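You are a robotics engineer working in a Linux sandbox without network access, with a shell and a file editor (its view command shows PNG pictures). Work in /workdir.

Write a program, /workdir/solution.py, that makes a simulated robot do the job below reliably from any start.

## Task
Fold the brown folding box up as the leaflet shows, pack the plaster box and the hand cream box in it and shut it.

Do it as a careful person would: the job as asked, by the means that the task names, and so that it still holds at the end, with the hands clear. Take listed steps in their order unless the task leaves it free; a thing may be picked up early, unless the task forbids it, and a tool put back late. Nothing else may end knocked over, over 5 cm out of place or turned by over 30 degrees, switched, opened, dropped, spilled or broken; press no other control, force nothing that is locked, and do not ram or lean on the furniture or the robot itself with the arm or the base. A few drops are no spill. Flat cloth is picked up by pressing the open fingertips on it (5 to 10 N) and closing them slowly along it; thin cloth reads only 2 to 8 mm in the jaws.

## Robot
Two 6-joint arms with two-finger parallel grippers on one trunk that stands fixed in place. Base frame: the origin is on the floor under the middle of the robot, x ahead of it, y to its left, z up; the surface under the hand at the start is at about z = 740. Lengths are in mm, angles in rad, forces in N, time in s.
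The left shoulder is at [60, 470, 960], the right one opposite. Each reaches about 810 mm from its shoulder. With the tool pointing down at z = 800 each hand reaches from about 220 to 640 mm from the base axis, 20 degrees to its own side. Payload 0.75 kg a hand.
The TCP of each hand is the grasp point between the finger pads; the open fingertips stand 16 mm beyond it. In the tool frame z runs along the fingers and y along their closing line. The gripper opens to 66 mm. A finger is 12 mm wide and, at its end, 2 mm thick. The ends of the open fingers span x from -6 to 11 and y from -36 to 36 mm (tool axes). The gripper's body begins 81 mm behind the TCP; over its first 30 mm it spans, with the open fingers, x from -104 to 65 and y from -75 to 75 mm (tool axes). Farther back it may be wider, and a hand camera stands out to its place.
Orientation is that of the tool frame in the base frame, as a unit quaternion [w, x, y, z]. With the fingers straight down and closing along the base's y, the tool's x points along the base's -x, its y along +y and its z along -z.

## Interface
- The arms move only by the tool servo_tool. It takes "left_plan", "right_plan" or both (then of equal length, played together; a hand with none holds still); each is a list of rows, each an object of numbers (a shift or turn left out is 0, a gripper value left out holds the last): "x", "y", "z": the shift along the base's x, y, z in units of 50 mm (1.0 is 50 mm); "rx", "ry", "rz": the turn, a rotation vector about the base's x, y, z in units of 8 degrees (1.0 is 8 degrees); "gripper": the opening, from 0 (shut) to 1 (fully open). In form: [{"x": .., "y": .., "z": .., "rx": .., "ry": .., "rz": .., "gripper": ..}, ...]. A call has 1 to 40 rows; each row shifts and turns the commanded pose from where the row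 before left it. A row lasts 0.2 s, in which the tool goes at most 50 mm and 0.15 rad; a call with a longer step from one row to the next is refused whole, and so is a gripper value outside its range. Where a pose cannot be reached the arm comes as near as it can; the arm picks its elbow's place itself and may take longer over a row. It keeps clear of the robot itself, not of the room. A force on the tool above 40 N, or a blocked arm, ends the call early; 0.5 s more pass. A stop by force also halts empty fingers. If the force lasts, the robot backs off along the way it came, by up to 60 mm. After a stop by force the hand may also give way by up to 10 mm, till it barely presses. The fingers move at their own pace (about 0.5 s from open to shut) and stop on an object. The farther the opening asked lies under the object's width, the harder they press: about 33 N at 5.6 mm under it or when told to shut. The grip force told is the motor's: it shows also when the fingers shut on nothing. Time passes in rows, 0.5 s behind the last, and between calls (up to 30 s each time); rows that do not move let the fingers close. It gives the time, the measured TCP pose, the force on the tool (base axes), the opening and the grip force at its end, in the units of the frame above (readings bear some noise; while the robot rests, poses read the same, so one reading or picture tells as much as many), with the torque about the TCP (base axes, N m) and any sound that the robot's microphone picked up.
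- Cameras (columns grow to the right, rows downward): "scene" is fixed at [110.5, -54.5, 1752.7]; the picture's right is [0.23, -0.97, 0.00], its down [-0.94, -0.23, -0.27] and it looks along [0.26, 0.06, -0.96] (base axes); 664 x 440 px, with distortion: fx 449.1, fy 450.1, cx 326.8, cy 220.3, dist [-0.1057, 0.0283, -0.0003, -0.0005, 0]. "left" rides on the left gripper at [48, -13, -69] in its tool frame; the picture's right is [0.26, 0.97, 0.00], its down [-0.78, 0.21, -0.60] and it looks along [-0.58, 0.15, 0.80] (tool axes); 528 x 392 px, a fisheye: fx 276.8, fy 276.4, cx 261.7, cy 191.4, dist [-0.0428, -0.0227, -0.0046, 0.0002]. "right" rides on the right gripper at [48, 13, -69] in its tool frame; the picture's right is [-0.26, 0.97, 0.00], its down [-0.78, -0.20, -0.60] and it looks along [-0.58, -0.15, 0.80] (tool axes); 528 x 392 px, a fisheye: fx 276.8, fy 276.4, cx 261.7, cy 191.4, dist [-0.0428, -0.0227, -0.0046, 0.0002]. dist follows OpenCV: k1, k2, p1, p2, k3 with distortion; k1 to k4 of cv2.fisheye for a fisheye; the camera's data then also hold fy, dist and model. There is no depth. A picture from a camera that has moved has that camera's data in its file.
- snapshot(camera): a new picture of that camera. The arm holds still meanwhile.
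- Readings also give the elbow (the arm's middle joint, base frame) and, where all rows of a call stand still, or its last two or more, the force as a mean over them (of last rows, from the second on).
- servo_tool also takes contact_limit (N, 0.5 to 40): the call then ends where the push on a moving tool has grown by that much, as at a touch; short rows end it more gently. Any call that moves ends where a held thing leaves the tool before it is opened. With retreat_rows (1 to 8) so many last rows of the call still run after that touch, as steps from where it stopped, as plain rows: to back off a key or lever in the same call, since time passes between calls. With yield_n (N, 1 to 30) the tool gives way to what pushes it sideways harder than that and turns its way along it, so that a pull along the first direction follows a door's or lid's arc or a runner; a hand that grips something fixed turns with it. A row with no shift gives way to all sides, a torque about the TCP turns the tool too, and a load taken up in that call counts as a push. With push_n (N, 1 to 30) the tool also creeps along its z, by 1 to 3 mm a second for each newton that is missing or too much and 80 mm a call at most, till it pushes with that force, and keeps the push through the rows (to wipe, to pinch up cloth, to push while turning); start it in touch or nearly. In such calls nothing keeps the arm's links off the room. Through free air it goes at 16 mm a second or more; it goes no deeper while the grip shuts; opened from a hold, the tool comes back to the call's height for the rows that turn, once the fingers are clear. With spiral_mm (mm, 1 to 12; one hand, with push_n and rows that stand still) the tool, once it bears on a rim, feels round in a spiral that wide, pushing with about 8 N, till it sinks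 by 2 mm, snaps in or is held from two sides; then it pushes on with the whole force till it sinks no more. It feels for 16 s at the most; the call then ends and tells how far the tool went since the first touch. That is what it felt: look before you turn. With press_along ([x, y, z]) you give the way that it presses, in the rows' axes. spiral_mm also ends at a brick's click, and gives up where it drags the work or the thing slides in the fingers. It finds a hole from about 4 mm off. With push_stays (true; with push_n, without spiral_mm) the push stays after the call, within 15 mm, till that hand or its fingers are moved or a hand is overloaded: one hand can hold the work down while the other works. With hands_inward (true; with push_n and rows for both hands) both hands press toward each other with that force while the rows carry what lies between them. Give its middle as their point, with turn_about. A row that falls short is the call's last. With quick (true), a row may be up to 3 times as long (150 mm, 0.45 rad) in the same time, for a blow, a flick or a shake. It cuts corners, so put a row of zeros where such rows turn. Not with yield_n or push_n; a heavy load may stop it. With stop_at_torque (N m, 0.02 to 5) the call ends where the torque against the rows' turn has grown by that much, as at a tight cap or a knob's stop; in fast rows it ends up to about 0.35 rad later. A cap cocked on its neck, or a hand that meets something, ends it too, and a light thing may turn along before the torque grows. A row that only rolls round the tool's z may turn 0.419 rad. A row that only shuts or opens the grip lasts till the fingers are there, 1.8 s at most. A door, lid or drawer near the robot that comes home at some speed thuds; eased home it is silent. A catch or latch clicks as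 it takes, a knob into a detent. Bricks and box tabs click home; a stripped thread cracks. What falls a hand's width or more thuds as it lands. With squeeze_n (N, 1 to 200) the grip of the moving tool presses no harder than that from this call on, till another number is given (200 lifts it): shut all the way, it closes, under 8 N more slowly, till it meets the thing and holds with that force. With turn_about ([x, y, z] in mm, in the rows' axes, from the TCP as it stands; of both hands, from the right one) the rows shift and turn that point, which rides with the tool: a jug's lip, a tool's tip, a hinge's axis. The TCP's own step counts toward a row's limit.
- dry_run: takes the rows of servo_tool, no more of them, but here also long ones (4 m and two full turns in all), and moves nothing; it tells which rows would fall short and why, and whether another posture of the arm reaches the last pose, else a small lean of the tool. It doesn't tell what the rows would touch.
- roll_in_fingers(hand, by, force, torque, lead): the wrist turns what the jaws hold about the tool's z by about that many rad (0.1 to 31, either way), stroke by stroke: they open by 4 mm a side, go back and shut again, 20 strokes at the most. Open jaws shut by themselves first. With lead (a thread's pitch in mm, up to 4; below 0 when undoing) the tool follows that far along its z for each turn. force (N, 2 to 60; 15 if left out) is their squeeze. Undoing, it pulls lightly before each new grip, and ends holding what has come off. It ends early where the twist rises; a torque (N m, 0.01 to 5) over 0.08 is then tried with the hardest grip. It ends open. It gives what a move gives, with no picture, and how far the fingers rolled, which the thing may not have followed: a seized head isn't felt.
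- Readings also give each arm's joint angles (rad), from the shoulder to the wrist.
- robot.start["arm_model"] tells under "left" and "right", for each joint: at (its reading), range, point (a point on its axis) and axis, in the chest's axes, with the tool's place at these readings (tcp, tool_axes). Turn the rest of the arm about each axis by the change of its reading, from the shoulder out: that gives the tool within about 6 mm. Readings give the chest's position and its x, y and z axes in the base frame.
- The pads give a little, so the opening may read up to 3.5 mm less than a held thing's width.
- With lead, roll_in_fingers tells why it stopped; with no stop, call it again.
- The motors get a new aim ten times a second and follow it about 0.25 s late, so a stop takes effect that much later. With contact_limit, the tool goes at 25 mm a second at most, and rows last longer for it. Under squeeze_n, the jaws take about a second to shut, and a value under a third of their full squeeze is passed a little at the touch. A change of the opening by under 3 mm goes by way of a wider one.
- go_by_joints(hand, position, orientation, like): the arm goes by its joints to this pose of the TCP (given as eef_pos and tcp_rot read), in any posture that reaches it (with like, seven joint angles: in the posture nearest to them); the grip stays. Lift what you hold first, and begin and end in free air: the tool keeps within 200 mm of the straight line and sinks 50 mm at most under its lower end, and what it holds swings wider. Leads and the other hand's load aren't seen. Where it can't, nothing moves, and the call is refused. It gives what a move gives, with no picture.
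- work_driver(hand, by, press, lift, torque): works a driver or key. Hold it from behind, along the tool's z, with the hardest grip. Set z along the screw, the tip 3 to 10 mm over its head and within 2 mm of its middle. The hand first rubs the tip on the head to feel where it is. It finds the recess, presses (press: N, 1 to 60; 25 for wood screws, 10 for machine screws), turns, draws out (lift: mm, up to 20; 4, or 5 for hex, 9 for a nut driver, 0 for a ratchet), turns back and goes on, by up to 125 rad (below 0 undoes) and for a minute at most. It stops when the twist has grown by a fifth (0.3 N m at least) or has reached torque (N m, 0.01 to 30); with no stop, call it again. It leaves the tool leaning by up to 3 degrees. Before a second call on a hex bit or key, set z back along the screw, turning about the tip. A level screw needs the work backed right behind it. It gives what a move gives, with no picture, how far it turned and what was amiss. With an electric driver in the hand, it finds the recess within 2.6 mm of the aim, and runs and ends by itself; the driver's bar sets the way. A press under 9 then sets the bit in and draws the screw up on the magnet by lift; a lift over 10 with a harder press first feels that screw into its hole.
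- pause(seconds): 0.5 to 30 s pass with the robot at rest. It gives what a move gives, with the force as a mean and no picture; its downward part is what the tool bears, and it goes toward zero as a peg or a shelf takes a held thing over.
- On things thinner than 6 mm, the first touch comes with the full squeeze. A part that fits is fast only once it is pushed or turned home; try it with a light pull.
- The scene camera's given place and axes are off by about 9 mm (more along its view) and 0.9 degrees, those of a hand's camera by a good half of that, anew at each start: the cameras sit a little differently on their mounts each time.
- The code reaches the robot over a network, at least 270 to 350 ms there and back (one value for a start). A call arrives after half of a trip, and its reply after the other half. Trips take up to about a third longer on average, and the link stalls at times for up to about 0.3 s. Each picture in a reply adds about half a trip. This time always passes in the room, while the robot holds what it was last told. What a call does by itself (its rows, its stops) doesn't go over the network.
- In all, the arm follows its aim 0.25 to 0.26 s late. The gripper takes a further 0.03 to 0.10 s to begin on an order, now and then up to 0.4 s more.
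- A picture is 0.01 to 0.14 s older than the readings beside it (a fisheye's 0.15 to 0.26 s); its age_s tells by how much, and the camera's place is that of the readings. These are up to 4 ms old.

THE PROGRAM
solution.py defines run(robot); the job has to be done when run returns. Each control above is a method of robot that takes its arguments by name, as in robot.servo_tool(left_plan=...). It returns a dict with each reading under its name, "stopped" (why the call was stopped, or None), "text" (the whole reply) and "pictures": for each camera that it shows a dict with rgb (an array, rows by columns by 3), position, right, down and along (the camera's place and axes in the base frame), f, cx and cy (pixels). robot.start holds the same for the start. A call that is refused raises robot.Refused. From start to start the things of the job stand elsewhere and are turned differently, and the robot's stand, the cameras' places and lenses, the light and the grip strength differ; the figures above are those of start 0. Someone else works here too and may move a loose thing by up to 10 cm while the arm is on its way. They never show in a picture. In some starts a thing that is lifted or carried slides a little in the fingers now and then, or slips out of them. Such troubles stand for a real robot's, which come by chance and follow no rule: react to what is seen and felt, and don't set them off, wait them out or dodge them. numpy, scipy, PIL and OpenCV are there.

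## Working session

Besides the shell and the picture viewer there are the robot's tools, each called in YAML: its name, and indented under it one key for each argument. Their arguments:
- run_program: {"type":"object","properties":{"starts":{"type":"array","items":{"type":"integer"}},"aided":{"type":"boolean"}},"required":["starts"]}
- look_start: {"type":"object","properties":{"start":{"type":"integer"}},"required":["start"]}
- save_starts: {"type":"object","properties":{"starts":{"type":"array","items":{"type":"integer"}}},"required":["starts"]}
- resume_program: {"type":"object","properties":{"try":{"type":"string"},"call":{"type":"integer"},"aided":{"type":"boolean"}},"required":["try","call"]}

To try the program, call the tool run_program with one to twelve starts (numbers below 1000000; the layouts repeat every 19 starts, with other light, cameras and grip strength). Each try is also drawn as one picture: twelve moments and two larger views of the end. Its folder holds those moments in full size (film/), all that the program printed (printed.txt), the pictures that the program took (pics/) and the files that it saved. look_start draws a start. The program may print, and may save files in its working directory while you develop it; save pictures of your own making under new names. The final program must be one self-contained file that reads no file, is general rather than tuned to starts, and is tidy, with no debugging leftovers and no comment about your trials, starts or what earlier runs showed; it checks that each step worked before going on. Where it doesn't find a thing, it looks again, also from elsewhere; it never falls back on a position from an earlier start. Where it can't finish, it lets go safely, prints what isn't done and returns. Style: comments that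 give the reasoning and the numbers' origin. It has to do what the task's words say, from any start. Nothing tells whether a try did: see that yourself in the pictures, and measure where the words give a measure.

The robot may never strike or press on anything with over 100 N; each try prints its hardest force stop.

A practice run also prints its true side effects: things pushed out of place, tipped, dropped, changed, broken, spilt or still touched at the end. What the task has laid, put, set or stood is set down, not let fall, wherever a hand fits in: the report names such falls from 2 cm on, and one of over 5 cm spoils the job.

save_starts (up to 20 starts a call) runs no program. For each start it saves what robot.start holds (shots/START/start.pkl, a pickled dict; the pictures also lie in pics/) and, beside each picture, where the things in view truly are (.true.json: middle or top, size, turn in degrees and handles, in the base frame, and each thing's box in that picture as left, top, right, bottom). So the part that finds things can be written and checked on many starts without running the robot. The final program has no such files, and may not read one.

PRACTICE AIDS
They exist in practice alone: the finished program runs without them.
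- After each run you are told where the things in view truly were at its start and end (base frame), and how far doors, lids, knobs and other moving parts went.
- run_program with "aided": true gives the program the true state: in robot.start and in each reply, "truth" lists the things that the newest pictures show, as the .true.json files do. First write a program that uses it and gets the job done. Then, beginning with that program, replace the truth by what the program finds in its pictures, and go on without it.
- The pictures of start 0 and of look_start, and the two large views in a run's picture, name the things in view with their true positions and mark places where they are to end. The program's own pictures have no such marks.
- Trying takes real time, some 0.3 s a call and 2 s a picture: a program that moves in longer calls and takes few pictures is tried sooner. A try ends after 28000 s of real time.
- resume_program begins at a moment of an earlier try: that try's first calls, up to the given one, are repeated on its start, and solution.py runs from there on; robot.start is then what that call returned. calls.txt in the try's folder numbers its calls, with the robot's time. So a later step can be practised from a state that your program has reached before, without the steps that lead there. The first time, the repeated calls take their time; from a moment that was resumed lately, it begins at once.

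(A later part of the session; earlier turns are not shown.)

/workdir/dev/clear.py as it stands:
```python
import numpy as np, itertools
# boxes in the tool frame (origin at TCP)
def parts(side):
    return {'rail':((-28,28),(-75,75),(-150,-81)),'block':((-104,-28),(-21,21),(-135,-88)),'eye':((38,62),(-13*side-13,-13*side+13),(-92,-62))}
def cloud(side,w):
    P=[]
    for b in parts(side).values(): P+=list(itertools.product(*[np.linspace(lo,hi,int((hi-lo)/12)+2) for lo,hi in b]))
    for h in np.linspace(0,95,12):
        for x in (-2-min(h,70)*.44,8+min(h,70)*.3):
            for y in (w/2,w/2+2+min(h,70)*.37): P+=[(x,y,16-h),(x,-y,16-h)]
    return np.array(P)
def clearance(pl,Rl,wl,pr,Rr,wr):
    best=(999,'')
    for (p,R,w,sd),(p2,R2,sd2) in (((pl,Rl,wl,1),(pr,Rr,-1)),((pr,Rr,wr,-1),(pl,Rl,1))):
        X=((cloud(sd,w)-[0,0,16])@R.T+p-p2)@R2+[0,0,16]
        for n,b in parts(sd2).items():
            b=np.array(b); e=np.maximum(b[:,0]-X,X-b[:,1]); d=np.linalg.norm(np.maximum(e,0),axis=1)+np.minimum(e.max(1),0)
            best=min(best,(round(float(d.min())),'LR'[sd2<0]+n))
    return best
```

```bash
cd /workdir && ls -la . src dev && cat solution.py && cat src/a_geometry.py src/b_arm.py src/c_box.py
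```

```text
.:
total 48
drwxr-xr-x  9 agent agent 4096 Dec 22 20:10 .
drwxr-xr-x 22 root  root  4096 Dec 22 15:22 ..
drwxr-xr-x  3 agent agent 4096 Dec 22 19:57 dev
drwxr-xr-x  2 agent agent 4096 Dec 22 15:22 pics
drwxr-xr-x 59 agent agent 4096 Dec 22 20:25 runs
drwxr-xr-x 21 agent agent 4096 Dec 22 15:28 shots
-rw-r--r--  1 agent agent  243 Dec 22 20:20 solution.py
drwxr-xr-x  3 agent agent 4096 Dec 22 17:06 src
drwxr-xr-x  3 agent agent 4096 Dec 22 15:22 start0
drwxr-xr-x  2 agent agent 4096 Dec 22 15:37 tmp

dev:
total 160
drwxr-xr-x 3 agent agent 4096 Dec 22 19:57 .
drwxr-xr-x 9 agent agent 4096 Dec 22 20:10 ..
drwxr-xr-x 2 agent agent 4096 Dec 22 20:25 __pycache__
-rw-r--r-- 1 agent agent 3705 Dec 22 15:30 base0.py
-rw-r--r-- 1 agent agent 1006 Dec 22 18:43 clear.py
-rw-r--r-- 1 agent agent 5348 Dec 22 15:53 core0.py
-rw-r--r-- 1 agent agent  391 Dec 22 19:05 exp_back.txt
-rw-r--r-- 1 agent agent  345 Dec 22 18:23 exp_head.txt
-rw-r--r-- 1 agent agent  393 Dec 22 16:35 exp_main.py
-rw-r--r-- 1 agent agent 1811 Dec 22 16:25 exp_side.py
-rw-r--r-- 1 agent agent 1444 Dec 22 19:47 exp_track.txt
-rw-r--r-- 1 agent agent 2050 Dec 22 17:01 harness.py
-rw-r--r-- 1 agent agent 2546 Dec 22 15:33 kin0.py
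-rwxr-xr-x 1 agent agent  627 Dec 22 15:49 last.sh
-rw-r--r-- 1 agent agent 1104 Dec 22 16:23 lay.py
-rw-r--r-- 1 agent agent  645 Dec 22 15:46 plot.py
-rw-r--r-- 1 agent agent 3771 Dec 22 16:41 steps0.py
-rw-r--r-- 1 agent agent 4451 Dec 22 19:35 steps1.py
-rw-r--r-- 1 agent agent 5420 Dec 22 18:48 steps2.py
-rw-r--r-- 1 agent agent 5915 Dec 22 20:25 steps3.py
-rw-r--r-- 1 agent agent 1583 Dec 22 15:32 t1.py
-rw-r--r-- 1 agent agent  932 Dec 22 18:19 t10.py
-rw-r--r-- 1 agent agent 1464 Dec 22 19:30 t11.py
-rw-r--r-- 1 agent agent 1536 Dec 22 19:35 t12.py
-rw-r--r-- 1 agent agent  325 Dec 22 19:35 t13.py
-rw-r--r-- 1 agent agent  635 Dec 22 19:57 t14.py
-rw-r--r-- 1 agent agent  824 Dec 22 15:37 t2.py
-rw-r--r-- 1 agent agent 1646 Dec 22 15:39 t3.py
-rw-r--r-- 1 agent agent 1315 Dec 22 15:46 t4.py
-rw-r--r-- 1 agent agent 1742 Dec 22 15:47 t5.py
-rw-r--r-- 1 agent agent 1870 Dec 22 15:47 t6.py
-rw-r--r-- 1 agent agent 1024 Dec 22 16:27 t7.py
-rw-r--r-- 1 agent agent 2309 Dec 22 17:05 t8.py
-rw-r--r-- 1 agent agent  616 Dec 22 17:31 t9.py
-rw-r--r-- 1 agent agent 5480 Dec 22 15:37 vis0.py

src:
total 32
drwxr-xr-x 3 agent agent  4096 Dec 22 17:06 .
drwxr-xr-x 9 agent agent  4096 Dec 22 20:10 ..
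drwxr-xr-x 2 agent agent  4096 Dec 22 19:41 __pycache__
-rw-r--r-- 1 agent agent  1383 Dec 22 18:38 a_geometry.py
-rw-r--r-- 1 agent agent 12084 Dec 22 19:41 b_arm.py
-rw-r--r-- 1 agent agent  3122 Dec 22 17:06 c_box.py
import sys; sys.path.insert(0,'/workdir/dev')
from steps3 import *
def run(robot):
    s=Spy(robot); s.guard(lambda:main(s))
def main(spy):
    s=spy.load('052_start9',205); L,R=s.arms
    s.shut(); s.look('right','scene'); spy.mark(s,'shut')
"""Fold the brown box as the leaflet shows, pack the two goods in it and shut it.

Lengths are in mm and forces in N. Joint angles are in rad, all other angles in degrees.
"""
import itertools
import re
from collections import namedtuple

import cv2
import numpy as np
from scipy.optimize import least_squares
from scipy.spatial.transform import Rotation

TABLE = 740.0


class Trouble(Exception):
    """A step did not go as planned."""


class OutOfReach(Trouble):
    """A pose lies beyond what an arm can do."""


# ---------------------------------------------------------------- geometry

def sind(a):
    return np.sin(np.radians(a))


def cosd(a):
    return np.cos(np.radians(a))


def unit(v):
    return np.asarray(v, float) / (np.linalg.norm(v, axis=-1, keepdims=True) + 1e-9)


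def turn(vector):
    return cv2.Rodrigues(np.asarray(vector, float))[0]


def turn_vector(matrix):
    return Rotation.from_matrix(matrix).as_rotvec()


def rot_x(a):
    return turn([np.radians(a), 0, 0])


def rot_y(a):
    return turn([0, np.radians(a), 0])


def rot_z(a):
    return turn([0, 0, np.radians(a)])


def tool(yaw, lean=0, toward=0):
    """Fingers down, then leaned so that they point toward the azimuth given.

    At yaw 0 they close along y and the camera is on the -x side.
    """
    return rot_z(toward) @ rot_y(-lean) @ rot_z(yaw - toward) @ np.diag([-1.0, 1, -1])
from a_geometry import *
# ---------------------------------------------------------------- arms

# Link lengths and joint ranges as robot.start["arm_model"] gives them.
UPPER_ARM = np.array([59.55, 0, 300])
FOREARM = 300.0
HAND = 199.7
JOINT_LOW = np.array([-3.05, -1.81, 0.04, -3.05, -1.83, -3.05])
JOINT_HIGH = np.array([3.05, 1.22, 3.10, 3.05, 2.19, 3.05])
TIP = np.array([0, 0, 16.0])
JAW = 66.0
# How far the joints give under load, in N mm per rad.
STIFFNESS = np.array([180, 240, 240, 30, 150, 10]) * 1000.0
# Sag and friction of the joints, fitted to their readings after moves through free air.
SAG = np.radians([0, 0.68, 0.41, 1.9, 0.66, 0])
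PLAY = np.radians([0.17, 0.5, 0.21, 0.07, 0.22, 0.22])
PLAY_BY_WEIGHT = np.radians([0, 0.33, 0.3, 0.6, 0, 0])

# A point of a path: place between the fingertips, tool axes, opening, force to exert.
Point = namedtuple("Point", "place axes opening force", defaults=(None,) * 4)


class Arm:
    """One arm, commanded by where its fingertips truly are.

    The readings are off by an offset in each joint, which calibration finds. Friction makes a
    joint trail its command by a band of play, so the command is made to lead by that band.
    """

    def __init__(self, name, reading):
        self.name = name
        self.side = 1 if name == "left" else -1
        self.shoulder = np.array([60, 470 * self.side, 960.0])
        self.offsets = np.zeros(6)
        self.mount_error = np.zeros(6)
        self.reading = reading
        self.opening = min(self.width(), JAW)
        self.friction = 1.0
        # Covariance of the command's place and turn and of the friction, see learn().
        self.doubt = np.diag([0] * 6 + [0.15 ** 2])
        self.restart(10)

    def restart(self, doubt=3.0):
        """Take the measured pose for the commanded one, as at the start or after a stop."""
        self.command = self.read_pose()
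        self.goal = Point(*self.pose(), self.opening, np.zeros(3))
        self.lead = np.zeros(6)
        self.doubt = np.diag([doubt ** 2] * 3 + [(doubt / 400) ** 2] * 3 + [self.doubt[6, 6]])

    def forward(self, q):
        """The TCP, the tool's axes, and a point on and the direction of each joint's axis."""
        spin = -self.side
        waist = turn([0, 0, spin * q[0]])
        upper = waist @ turn([0, q[1], 0])
        fore = upper @ turn([0, q[2], 0])
        rolled = fore @ turn([0, 0, spin * q[3]])
        axes = rolled @ turn([0, q[4], 0]) @ turn([0, 0, spin * q[5]])
        elbow = self.shoulder + upper @ UPPER_ARM
        wrist = elbow + fore[:, 2] * FOREARM
        pivots = np.array([self.shoulder, self.shoulder, elbow, wrist, wrist, wrist])
        lines = np.array([spin * waist[:, 2], waist[:, 1], waist[:, 1],
                          spin * fore[:, 2], rolled[:, 1], spin * axes[:, 2]])
        return wrist + axes[:, 2] * HAND, axes, pivots, lines

    def inverse(self, tcp, axes):
        """Joint angles, elbow up, for a pose of the TCP."""
        wrist = tcp - axes[:, 2] * HAND - self.shoulder
        d, a, b = np.linalg.norm(wrist), np.linalg.norm(UPPER_ARM), FOREARM
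        d = min(d, a + b - 0.01)
        azimuth = np.arctan2(wrist[1], wrist[0])
        polar = np.arctan2(np.hypot(wrist[0], wrist[1]), wrist[2])
        upper = (polar - np.arccos((a * a + d * d - b * b) / (2 * a * d))
                 - np.arctan2(UPPER_ARM[0], UPPER_ARM[2]))
        fore = polar + np.arccos((b * b + d * d - a * a) / (2 * b * d))
        m = (turn([0, 0, azimuth]) @ turn([0, fore, 0])).T @ axes
        spin = -self.side
        return np.array([spin * azimuth, upper, fore - upper, spin * np.arctan2(m[1, 2], m[0, 2]),
                         np.arccos(m[2, 2]), spin * np.arctan2(m[2, 1], -m[2, 0])])

    def read_pose(self):
        w, x, y, z = self.reading[self.name + "_tcp_rot"]
        return (np.array(self.reading[self.name + "_eef_pos"], float),
                Rotation.from_quat([x, y, z, w]).as_matrix())

    def read_joints(self):
        return self.inverse(*self.read_pose())

    def width(self):
        return self.reading[self.name + "_width"]

    def force(self):
        return np.array(self.reading[self.name + "_contact_force"], float)

    def pose(self):
        tcp, axes = self.forward(self.read_joints() + self.offsets)[:2]
        return tcp + axes @ TIP, axes

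    def joints_for(self, point):
        """What the joints have to read for the fingertips to be at this point."""
        q = self.inverse(point.place - point.axes @ TIP, point.axes) - self.offsets
        aim = q + self.give(q, point.force)
        # Under 0.35 rad the elbow is so nearly straight that the arm cannot be steered.
        if min(q[2], aim[2]) < 0.35 or np.any(aim - self.play(q) < JOINT_LOW + 0.01) \
                or np.any(aim + self.play(q) > JOINT_HIGH - 0.01):
            raise OutOfReach(f"the {self.name} hand cannot reach {point.place.round()}")
        return q

    def path(self, *points, step=30):
        """One point for each row along straight lines. What a point leaves out stays as it is."""
        last, out = self.goal, []
        for point in points:
            point = Point(*(old if new is None else new for old, new in zip(last, point)))
            q0, q1 = self.joints_for(last), self.joints_for(point)
            swing = turn_vector(point.axes @ last.axes.T)
            # The shortest turn may lead the wrist past its stop, so long ones go by the joints.
            by_joints = abs(q1[5] - q0[5]) > 1.2
            angle = np.abs(q1 - q0)[[0, 3, 4, 5]].sum() if by_joints else np.linalg.norm(swing)
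            count = int(np.ceil(max(np.linalg.norm(point.place - last.place) / step, angle / 0.11,
                                    np.linalg.norm(point.force - last.force) / 4, 1)))
            for t in np.arange(1, count + 1) / count:
                axes = (self.forward(q0 + (q1 - q0) * t + self.offsets)[1] if by_joints
                        else turn(swing * t) @ last.axes)
                between = Point(*(old + (new - old) * t for old, new in zip(last, point)))
                out.append(between._replace(axes=axes))
            last = point
        return out

    def weight(self, q):
        """The lever of the arm's weight about each joint, in forearm lengths."""
        _, axes, pivots, lines = self.forward(q)
        levers = pivots[3] - pivots + 78 * axes[:, 2]
        levers[:2] += 0.64 * (pivots[2] - pivots[:2])
        return -np.cross(lines, levers)[:, 2] / FOREARM

    def give(self, q, force):
        """How far the joints bend under the arm's weight while the fingertips exert a force."""
        tcp, axes, pivots, lines = self.forward(q)
        return (np.cross(lines, tcp + axes @ TIP - pivots) @ force / STIFFNESS
                - SAG * self.weight(q))

    def play(self, q):
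        """Half the friction band, which grows with the weight that a joint bears."""
        return (PLAY + PLAY_BY_WEIGHT * np.abs(self.weight(q))) * [1, self.friction, 1, 1, 1, 1]

    def rows(self, path):
        """The rows of servo_tool for a path."""
        def solve(point):
            q = self.inverse(point.place - point.axes @ TIP, point.axes) - self.offsets
            return q, self.give(q, point.force)

        before, bent_before = self.read_joints(), solve(self.goal)[1]
        self.expected, self.slid = self.read_joints(), np.zeros(6)
        rows = []
        for point in path:
            q, bent = solve(point)
            play = self.play(q)
            # The lead crosses the band within the first millimetre or two of a new direction.
            self.lead = np.clip(self.lead + 12 * (q - before) + 3 * (bent - bent_before),
                                -play, play)
            before, bent_before = q, bent
            aim = q + self.lead
            slide = np.clip(self.expected, aim - play, aim + play) - self.expected
            self.slid = np.where(slide * self.slid < 0, 0, self.slid) + slide
            self.expected += slide
            tcp, axes = self.forward(aim + bent)[:2]
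            shift, swing = tcp - self.command[0], turn_vector(axes @ self.command[1].T)
            shift *= 49.5 / max(49.5, np.linalg.norm(shift))
            swing *= 0.148 / max(0.148, np.linalg.norm(swing))
            self.command = (self.command[0] + shift, turn(swing) @ self.command[1])
            row = dict(zip(("x", "y", "z", "rx", "ry", "rz"),
                           np.r_[shift / 50, np.degrees(swing) / 8].tolist()))
            if abs(point.opening - self.opening) > 1e-6:
                self.opening = point.opening
                row["gripper"] = float(np.clip(point.opening / JAW, 0, 1))
            rows.append(row)
        self.goal = path[-1]
        return rows

    def learn(self):
        """After a move through free air, correct what is believed of command and friction.

        The commanded pose is never told, so a Kalman filter infers it from the joints' misses.
        """
        q = self.read_joints()
        tcp, axes, pivots, lines = self.forward(q)
        moved = np.abs(self.slid) > np.radians(0.5)
        jacobian = np.c_[np.cross(lines, tcp - pivots), lines @ axes].T
        effect = np.c_[np.linalg.pinv(jacobian),
                       -np.eye(6)[1] * np.sign(self.slid) * self.play(q)][moved]
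        self.doubt += np.diag([0.2 ** 2] * 3 + [0.0003 ** 2] * 3 + [0.01 ** 2])
        noise = np.radians(0.15) ** 2 * np.eye(moved.sum())
        gain = self.doubt @ effect.T @ np.linalg.inv(effect @ self.doubt @ effect.T + noise)
        change = gain @ (q - self.expected)[moved]
        self.doubt -= gain @ effect @ self.doubt
        self.command = (self.command[0] + change[:3], self.command[1] @ turn(change[3:6]))
        self.friction += change[6]


class Body:
    """Both arms and the calls that move them."""
    carrying = False

    def __init__(self, robot):
        self.robot = robot
        reading = robot.pause(seconds=0.5)
        self.left, self.right = Arm("left", reading), Arm("right", reading)
        self.arms = (self.left, self.right)
        self.heard = ""
        self.carrying = False

    def call(self, name, **arguments):
        try:
            reply = getattr(self.robot, name)(**arguments)
        except self.robot.Refused as refusal:
            for arm in self.arms:
                arm.restart()
            raise Trouble(f"a call was refused: {refusal}")
        if "left_eef_pos" in reply:
            self.left.reading = self.right.reading = reply
        self.heard += reply["text"]
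        return reply

    def wait(self, seconds):
        self.call("pause", seconds=seconds)

    def follow(self, paths, touching=False, **options):
        """Play a path for one arm or for both. A stop by force or by reach is a Trouble."""
        length, first = max(len(path) for path in paths.values()), 0
        while first < length:
            plans = {arm.name + "_plan":
                     arm.rows((path + path[-1:] * (length - len(path)))[first:first + 40])
                     for arm, path in paths.items()}
            reply = self.call("servo_tool", **plans, **options)
            stopped = reply["stopped"] or ""
            if stopped or "out of reach" in reply["text"]:
                for arm in self.arms:
                    if arm in paths or arm.name in stopped:
                        arm.restart()
                # Card that folds away between the fingers is also told as a lost hold.
                row = re.search(r"row (\d+).*left the tool", stopped)
                if self.carrying or not row:
                    raise Trouble(stopped or "a move fell short")
                first += max(int(row[1]) - 1, 1)
                continue
            first += 40
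            if not touching:
                for arm in paths:
                    arm.learn()

    def move(self, arm, *points, step=30):
        self.follow({arm: arm.path(*points, step=step)})

    def push(self, arm, *points, step=4, **options):
        """A slow move in touch with something."""
        self.follow({arm: arm.path(*points, step=step)}, touching=True, **options)
from b_arm import *
# ---------------------------------------------------------------- the box

# The blank as the hand cameras measure it. Its own axes: origin in the middle of the floor,
# X across, Y toward the lid, Z up from the table.
CARD = 3.0
HALF_X, HALF_Y = 86.5, 76.5
WALL = 53.0
EAR_Y = 73.2
LID, LID_X, WING = 143.5, 82.3, 44.7

Panel = namedtuple("Panel", "parent hinge axis outline")


def cut_blank():
    """The panels, parents first. Each outline begins and ends on the panel's hinge."""
    def across(parent, way, half):
        outline = half + [(-x, y) for x, y in reversed(half)]
        return Panel(parent, (0, half[0][1]), (way, 0), np.array(outline))

    panels = {
        "floor": across(None, 1, [(86.5, -76.5), (86.5, 76.5)]),
        "front wall": across("floor", -1, [(87.5, -76.5), (87.5, -129.5)]),
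        "wall top": across("front wall", -1, [(85, -129.5), (85, -136.5)]),
        "inner wall": across("wall top", -1, [(84.5, -136.5), (81.5, -186.5), (65, -186.5),
                                              (63, -189.5), (32, -189.5), (30, -186.5)]),
        "back wall": across("floor", 1, [(85, 76.5), (85, 129.5)]),
        "lid": across("back wall", 1, [(82.3, 129.5), (82.3, 273)]),
        "flap": across("lid", 1, [(77, 273), (65, 318)]),
    }
    for name, k in (("near", -1), ("far", 1)):
        side = [(86.5, -73.2), (139.5, -73.2), (139.5, 73.2), (86.5, 73.2)]
        ear = [(90, 73.2), (90, 132.5), (126.5, 132.5), (138, 113), (138, 73.2)]
        wing = [(82.3, 136), (94, 141), (106, 152), (118, 169), (127, 188), (127, 249), (82.3, 265)]
        panels[name + " side"] = Panel("floor", (k * 86.5, 0), (0, -k), np.array(side) * (k, 1))
        for end, e in ((" front ear", -1), (" back ear", 1)):
            panels[name + end] = Panel(name + " side", (0, e * 73.2), (e, 0),
                                       np.array(ear) * (k, e))
        panels[name + " wing"] = Panel("lid", (k * 82.3, 0), (0, -k), np.array(wing) * (k, 1))
    return panels


PANELS = cut_blank()
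HINGES = list(PANELS)[1:]
SIDE_NAME = {-1: "near", 1: "far"}


class Box:
    """What is known of the box: where it lies and how far each crease is folded."""

    def __init__(self, x, y, yaw):
        self.state = dict.fromkeys(HINGES, 0.0) | {"x": x, "y": y, "yaw": yaw}

    def axes(self):
        return rot_z(self.state["yaw"])

    def to_base(self, place):
        return np.asarray(place, float) @ self.axes().T + [self.state["x"], self.state["y"], TABLE]

    def from_base(self, place):
        return (place - self.to_base([0, 0, 0])) @ self.axes()

    def frames(self):
        """For each panel the turn and shift that take its flat middle plane to the base frame."""
        frames = {"floor": (self.axes(), self.to_base([0, 0, CARD / 2]))}
        for name in HINGES:
            panel = PANELS[name]
            fold = turn(np.r_[panel.axis, 0] * np.radians(self.state[name]))
            hinge = np.r_[panel.hinge, 0]
            axes, shift = frames[panel.parent]
            frames[name] = (axes @ fold, shift + axes @ (hinge - fold @ hinge))
        return frames
```

```bash
cd /workdir && cat dev/harness.py dev/steps1.py dev/steps2.py
```

```text
"""dev wrapper: logs calls, keeps truth, saves pictures and resumable states"""
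import sys,pickle,io,traceback; sys.path[:0]=['/workdir/src','/workdir/dev']
import numpy as np
from kin0 import boxpose
from vis0 import TRUE
np.set_printoptions(precision=1,suppress=True,linewidth=200)
class Spy:
    def __init__(s,robot,n=0): s.r=robot; s.start=robot.start; s.Refused=robot.Refused; s.n=n; s.out=open('log.txt','w'); s.log=[]; s.truth={}; s.tag=''; s.last={}; s.states={}
    def p(s,*a): print(s.n,*a,file=s.out,flush=True)
    def __getattr__(s,name):
        if name.startswith('__'): raise AttributeError(name)
        def f(**kw):
            s.n+=1; r=getattr(s.r,name)(**kw); s.truth={t['name'].replace('brown folding ',''):t for t in r.get('truth') or []}
            if 'left_eef_pos' in r: s.last={k:v for k,v in r.items() if k not in('pictures','truth')}
            extra=[l for l in r['text'].split('\n') if not l.startswith(('clock','left_','right_','chest','left joints','right joints','taken','stops so far'))]
            if extra: s.p('   !',' | '.join(extra)[:200])
            if name=='snapshot': s.log.append(dict(n=s.n,cam=kw['camera'],tag=f'{s.n} {s.tag}',pic=dict(r['pictures'][kw['camera']]),truth=r.get('truth'),read=s.last))
            return r
        return f
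    def angles(s,m=0.4): return {k:s.truth['box '+v]['now'] for k,v in TRUE.items() if 'box '+v in s.truth and abs(s.truth['box '+v]['now'])>m}
    def save(s): pickle.dump(s.log,open('log.pkl','wb'))
    def mark(s,job,name):
        f=io.BytesIO(); P=pickle.Pickler(f); P.persistent_id=lambda o:'spy' if o is s else None; P.dump(job); open(f'state{s.n}.pkl','wb').write(f.getvalue()); s.p('MARK',name); s.tag=name
    def load(s,run,n):
        U=pickle.Unpickler(open(f'/workdir/runs/{run}/state{n}.pkl','rb')); U.persistent_load=lambda i:s; s.n=n; return U.load()
    def guard(s,fn):
        try: fn()
        except Exception as e: s.p('EXC',repr(e),[f'{t.name}:{t.lineno}' for t in traceback.extract_tb(e.__traceback__)][1:])
        finally: s.save()
from harness import *
from c_box import *
from clear import clearance
NAMES={'front':'front wall','top':'wall top','inner':'inner wall','back':'back wall','lid':'lid','flap':'flap'}
for a,b in (('L','near'),('R','far')): NAMES|={'side'+a:b+' side','fear'+a:b+' front ear','bear'+a:b+' back ear','wing'+a:b+' wing'}
class Job(Body):
    def __init__(s,robot):
        super().__init__(robot); s.box=Box(0,0,0)
        s.left.offsets=np.radians([1.17,.68,-.8,-3.67,.99,.28]); s.right.offsets=np.radians([-.66,-.48,.3,2.87,-.56,1.49])
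        for a in s.arms: a.restart(10)
    def look(s,*cams):
        T={}
        for c in cams or ('scene',): s.call('snapshot',camera=c); T.update(s.robot.truth)
        s.take(T); s.robot.p('LOOK',{k:round(float(v),1) for k,v in s.box.state.items() if abs(v)>.5})
    def take(s,T=None):
        T=T or s.robot.truth
        if 'box' in T: c0,R0=boxpose(T); s.box.state|=dict(x=c0[0],y=c0[1]+1.5,yaw=np.degrees(turn_vector(R0)[2]))
        s.box.state|={NAMES[k]:T['box '+v]['now'] for k,v in TRUE.items() if 'box '+v in T}
    def at(s,p,Q,out=None,w=JAW,f=(0,0,0)):
        side=0 if out is None else np.sign(np.dot(out,Q[:,1])); R=s.box.axes()@Q; s.off=np.array([3,side*w/2,0])
        return Point(s.box.to_base(p)-R@s.off,R,w,s.box.axes()@f)
    def face(s,a,lean=15): return tool(90*a.side,lean,-90*a.side)
    def pad(s,a): p,R=a.pose(); return s.box.from_base(p+R@s.off)
    def show(s,a,tag,*names):
        A=s.robot.angles(-1); bx=s.robot.truth.get('box')
        s.robot.p(tag,s.pad(a),'e',s.box.axes().T@(a.pose()[0]-a.goal.place),'F',(s.box.axes().T@a.force()).round(),'w',a.width(),[A.get(k) for k in names],*((s.box.from_base(bx['centre'])[:2].round(),bx['yaw'],bx['tilt']) if bx else ()),*[c for c in [clearance(*s.left.pose(),s.left.width(),*s.right.pose(),s.right.width())] if c[0]<15])
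    def up(s,a,z=90): p=a.goal.place.copy(); p[2]=TABLE+z; s.move(a,Point(force=np.zeros(3)),Point(p))
    def hold(s,a,x,y,w=JAW,lean=15,f=14,z=90):
        Q=s.face(a,lean); s.move(a,s.at((x,y,z),Q,w=w),s.at((x,y,14),Q,w=w))
        s.push(a,s.at((x,y,3),Q,w=w),s.at((x,y,3),Q,w=w,f=(0,0,-f))); s.show(a,'hold')
    def slide(s,c=(384,20)):
        a=s.left; Q=s.face(a,10); s.hold(a,0,50,lean=10,f=10); st=dict(s.box.state); way=[]; d=np.r_[c[0]-st['x'],c[1]-st['y'],0]
        for t in np.linspace(0,1.05,6): s.box.state|=dict(x=st['x']+d[0]*t,y=st['y']+d[1]*t,yaw=st['yaw']*(1-t)); way.append(s.at((0,50,4),Q,f=(0,0,-10)+5*unit(d)))
        s.push(a,*way,step=8); s.show(a,'slid'); s.up(a)
    def side(s,k,Y=28):
        a=s.left; name='side'+'LR'[k>0]; Q=lambda l:rot_y(k*l)@s.face(a,15); out=(k,0,0)
        def at(t,r,fr=0,ft=0,fz=0,l=8,dz=0): return s.at((k*(86.5+r*cosd(t)),Y,1.3+r*sind(t)+dz),Q(l),out,f=(-k*(fr*cosd(t)+ft*sind(t)),0,-fr*sind(t)+ft*cosd(t)+fz))
        s.move(a,at(0,59,dz=80),at(0,59,dz=10))
        for n in range(3):
            s.push(a,at(0,59),at(0,59,fz=-3),at(0,53,8,fz=-3),step=3); s.show(a,'push',name)
            for t in (5,10,20,30,40): s.push(a,at(t,53,7,min(3,t/4)),step=3); s.show(a,t,name)
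            s.move(a,at(35,62),at(0,62,dz=4),step=10); s.show(a,'rest',name)
            r=s.robot.angles().get(name,0); d=53*sind(r)-5
            if r>12: break
        else: raise Trouble('no lift')
        def under(t):
            e=np.array([53*cosd(t)+1.5*sind(t)-d*sind(12),53*sind(t)-1.5*cosd(t)-d*cosd(12)]); return at(np.degrees(np.arctan2(e[1],e[0])),np.hypot(*e),np.interp(t,[30,60],[5,0]),min(4,t/10))
        s.push(a,*[under(t) for t in np.linspace(r,75,6)]); s.show(a,'under',name)
        s.push(a,*[at(t,40,0,5,l=np.interp(t,[90,131],[8,5])) for t in (85,100,110,120,131)]); s.show(a,'over',name)
        s.wait(8); s.show(a,'held',name)
        s.move(a,at(100,45,l=5),at(90,90,l=5),step=10); s.show(a,'off',name)
    def ear(s,k,e):
        a=s.left if e>0 else s.right; sn='side'+'LR'[k>0]; name='fb'[e>0]+'ear'+'LR'[k>0]; Q=s.face(a,12); z=30; x0=86.5+z*cosd(s.box.state[NAMES[sn]])
        def at(t,r=36,dz=0,w=JAW): return s.at((k*(x0-r*sind(t)),e*(73.2+r*cosd(t)),z+dz),Q,(-k,0,0),w)
        s.move(a,at(-40,48,50),at(-40,48))
        for t in (0,30,60,90,120):
            s.push(a,at(t-15),at(t),step=6); s.show(a,t,sn,name)
        s.push(a,at(135,w=40),at(150,w=23),at(168,w=10)); s.show(a,'pinch',sn,name)
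        s.wait(8); s.show(a,'held',sn,name)
        s.move(a,at(150,w=33),at(130,dz=25),at(130,dz=55),step=8); s.show(a,'off',sn,name)
from steps1 import *
import steps1
UP=np.array([0,0,1.])
class Job(steps1.Job):
    def arc(s,h,u,Q0,l0=8):
        h=np.r_[h,0.]; u=np.r_[u,0.]
        def at(t,r,fr=0,ft=0,fz=0,l=l0,dz=0,w=JAW,finger=1):
            rad=u*cosd(t)+UP*sind(t); tan=UP*cosd(t)-u*sind(t)
            return s.at(h+r*rad+UP*(.5+dz),turn(np.cross(UP,u)*np.radians(l))@Q0,u*finger,w,-fr*rad+ft*tan+fz*UP)
        return at
    def braced(s,a,*pts,step=3,share=.65):
        o=s.left if a is s.right else s.right; path=a.path(*pts,step=step); fz=o.goal.force[2]
        s.follow({a:path,o:[o.goal._replace(force=np.r_[-share*p.force[:2],fz]) for p in path]},touching=True)
    def pry(s,a,at,W,N,T,top,*names):
        s.move(a,at(0,W+6,dz=80),at(0,W+6,dz=10))
        s.braced(a,at(0,W+6),at(0,W+6,fz=-2),at(0,W,4,fz=-2),at(0,W,N,fz=-2)); s.show(a,'push',*names)
        s.braced(a,*[at(t,W,N,T) for t in np.linspace(4,top/2,3)],step=W/15); s.show(a,'half',*names)
        s.braced(a,*[at(t,W,N,T) for t in np.linspace(top/2,top,4)],step=W/15); s.show(a,'pried',*names)
        s.braced(a,at(top,W,0,0),at(top-5,W+10),step=10); s.show(a,'rest',*names)
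    def side(s,k,Yp=28,Y=50,name=None,X=86.5,W=53,top=158,hold=8):
        a=s.left; name=name or 'side'+'LR'[k>0]; at=s.arc((k*X,Y),(k,0),s.face(a,15))
        s.pry(a,s.arc((k*X,Yp),(k,0),s.face(a,3),5),W,14,5,40,name); s.take(); r0=s.robot.angles().get(name,0)
        if r0<10: raise Trouble('no lift')
        if X>85: s.up(s.right,15); s.hold(s.right,-20*k,-25,66,22,16,15); s.take()
        d=min(W*sind(r0)-4,14)
        def under(t,f=1):
            e=np.array([W*cosd(t)+1.5*sind(t)-d*sind(12),1+W*sind(t)-1.5*cosd(t)-d*cosd(12)]); return at(np.degrees(np.arctan2(e[1],e[0])),np.hypot(*e)+(1-f)*7,f*np.interp(t,[10,30,60],[8,6,0]),f*min(4,(t-r0)/3))
        s.braced(a,under(r0,0),under(r0)); s.braced(a,*[under(t) for t in np.linspace(r0,75,9)],step=4); s.show(a,'under',name)
        s.braced(a,*[at(t,W-13,0,np.interp(t,[130,160],[5,12]),l=np.interp(t,[90,131,160],[8,5,0]),dz=1) for t in np.linspace(85,top-4,6)],step=4); s.show(a,'over',name)
        goal=a.goal.place
        for i in range(3):
            e=(goal-a.pose()[0])*UP
            if e[2]<-1: s.push(a,Point(a.goal.place+e)); s.show(a,'more',name,'fearL','fearR')
        s.wait(hold); s.show(a,'held',name)
        s.braced(a,at(100,W-8,l=5),at(90,90,l=5),step=10); s.show(a,'off',name)
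    def ear(s,k,e):
        a=s.left if e>0 else s.right; sn='side'+'LR'[k>0]; name='fb'[e>0]+'ear'+'LR'[k>0]; Q=s.face(a,18); z=33; x0=88
        def at(t,r=36,dz=0,w=10,back=0): return s.at((k*(x0-r*sind(t)+back),e*(73.2+r*cosd(t)),z+dz),Q,(-k,0,0),w)
        def low(t,w,r=45,dz=0): return s.at((k*(x0-r*sind(t)),e*(73.2+r*cosd(t)+5),11+dz),Q,(k,0,0),w)
        s.move(a,low(-50,66,60,70),low(-50,66,60))
        s.push(a,low(0,66),low(25,50),low(50,30),step=8); s.show(a,50,sn,name)
        s.push(a,low(75,30),low(100,30),step=8); s.show(a,100,sn,name); s.wait(5)
        s.move(a,low(70,30),low(35,30,62),at(32,68,w=44),step=15); s.show(a,'rest',sn,name)
        s.push(a,at(105,38,w=44),step=10); s.push(a,at(106,38,w=37),at(120,38,w=33),step=30); s.show(a,120,sn,name)
        s.push(a,at(132,w=28,back=-2),at(143,w=23,back=-3),step=30); s.show(a,'pinch',sn,name)
        s.wait(8); s.show(a,'held',sn,name)
        s.move(a,at(125,w=32,back=-3),at(100,38,w=39),at(75,38,w=39),at(70,38,dz=55,w=39),step=20); s.show(a,'off',sn,name)

    def front(s):
        a=s.right; N=('front','top','inner','fearL','fearR','sideL','sideR'); at=s.arc((0,-76.5),(0,-1),tool(0),5); W=110
        s.pry(a,at,W,9,3,32,*N); r0=s.robot.angles().get('front',0)
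        s.braced(a,at(2,W+8,l=15),at(2,W+8,l=15,w=20),at(r0-7,W,6,l=15,w=20),step=10)
        s.braced(a,*[at(t-7*cosd(t),W-14*sind(t)*sind(t),6*cosd(t)**2,3,l=15,w=20) for t in np.linspace(r0,88,9)],step=6); s.show(a,'up',*N)
    def roll(s):
        a=s.right; N=('front','top','inner','fearL','fearR','sideL','sideR')
        def at(t,w,r=38,l=15,dy=0,dz=0): return s.at((0,-74+r*sind(t)+dy,56+r*cosd(t)+dz),rot_x(l)@tool(0),(0,1,0),w)
        s.move(a,at(0,20,dy=-50,dz=10),at(0,20,dy=-50,dz=40),at(0,10,dy=-105,dz=40),at(0,10,dy=-105,dz=-45),step=15); s.show(a,'behind',*N)
        s.push(a,at(0,10,dy=-45,dz=-15),at(0,10,dy=-8),step=6); s.show(a,0,*N)
        for t,w in ((30,25),(60,42),(90,52),(110,48)):
            s.push(a,at(t,w),step=8); s.show(a,t,*N)
        s.up(s.left,70); s.move(s.left,s.at((0,120,90),s.face(s.left))); s.robot.mark(s,'half')
        s.roll2()
    def roll2(s):
        a=s.right; N=('front','top','inner','fearL','fearR','sideL','sideR')
        def at(y,z,w,l=0,f=0): return s.at((0,y,z),rot_x(l)@tool(0),(0,1,0),w,(0,0,-f))
        for p in ((-42,33,40,8),(-46,26,36,0),(-52,22,27,0),(-58,22,20,0),(-62,21,16,0),(-66,19,12,0,3),(-69,17,8,0,8),(-69,15,8,0,14),(-69,13,8,0,20)):
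            s.push(a,at(*p),step=8); s.show(a,p[2],*N); s.robot.p('grip',a.reading['right_gripper_force'])
        s.call('snapshot',camera='right')
        s.move(a,at(-60,19,26),at(-60,100,26),step=10); s.show(a,'off',*N)
    def seat(s):
        a=s.right; N=('front','top','inner','sideL','sideR')
        def at(z,f=0): return s.at((0,-71,z),s.face(a,10),None,40,(0,0,-f))
        s.move(a,at(100),at(66))
        for f in (0,5,10,15,20,25): s.push(a,at(56,f)); s.show(a,f,*N)
        s.robot.p(a.reading['text'])
        s.up(a,110); s.show(a,'off',*N)
```

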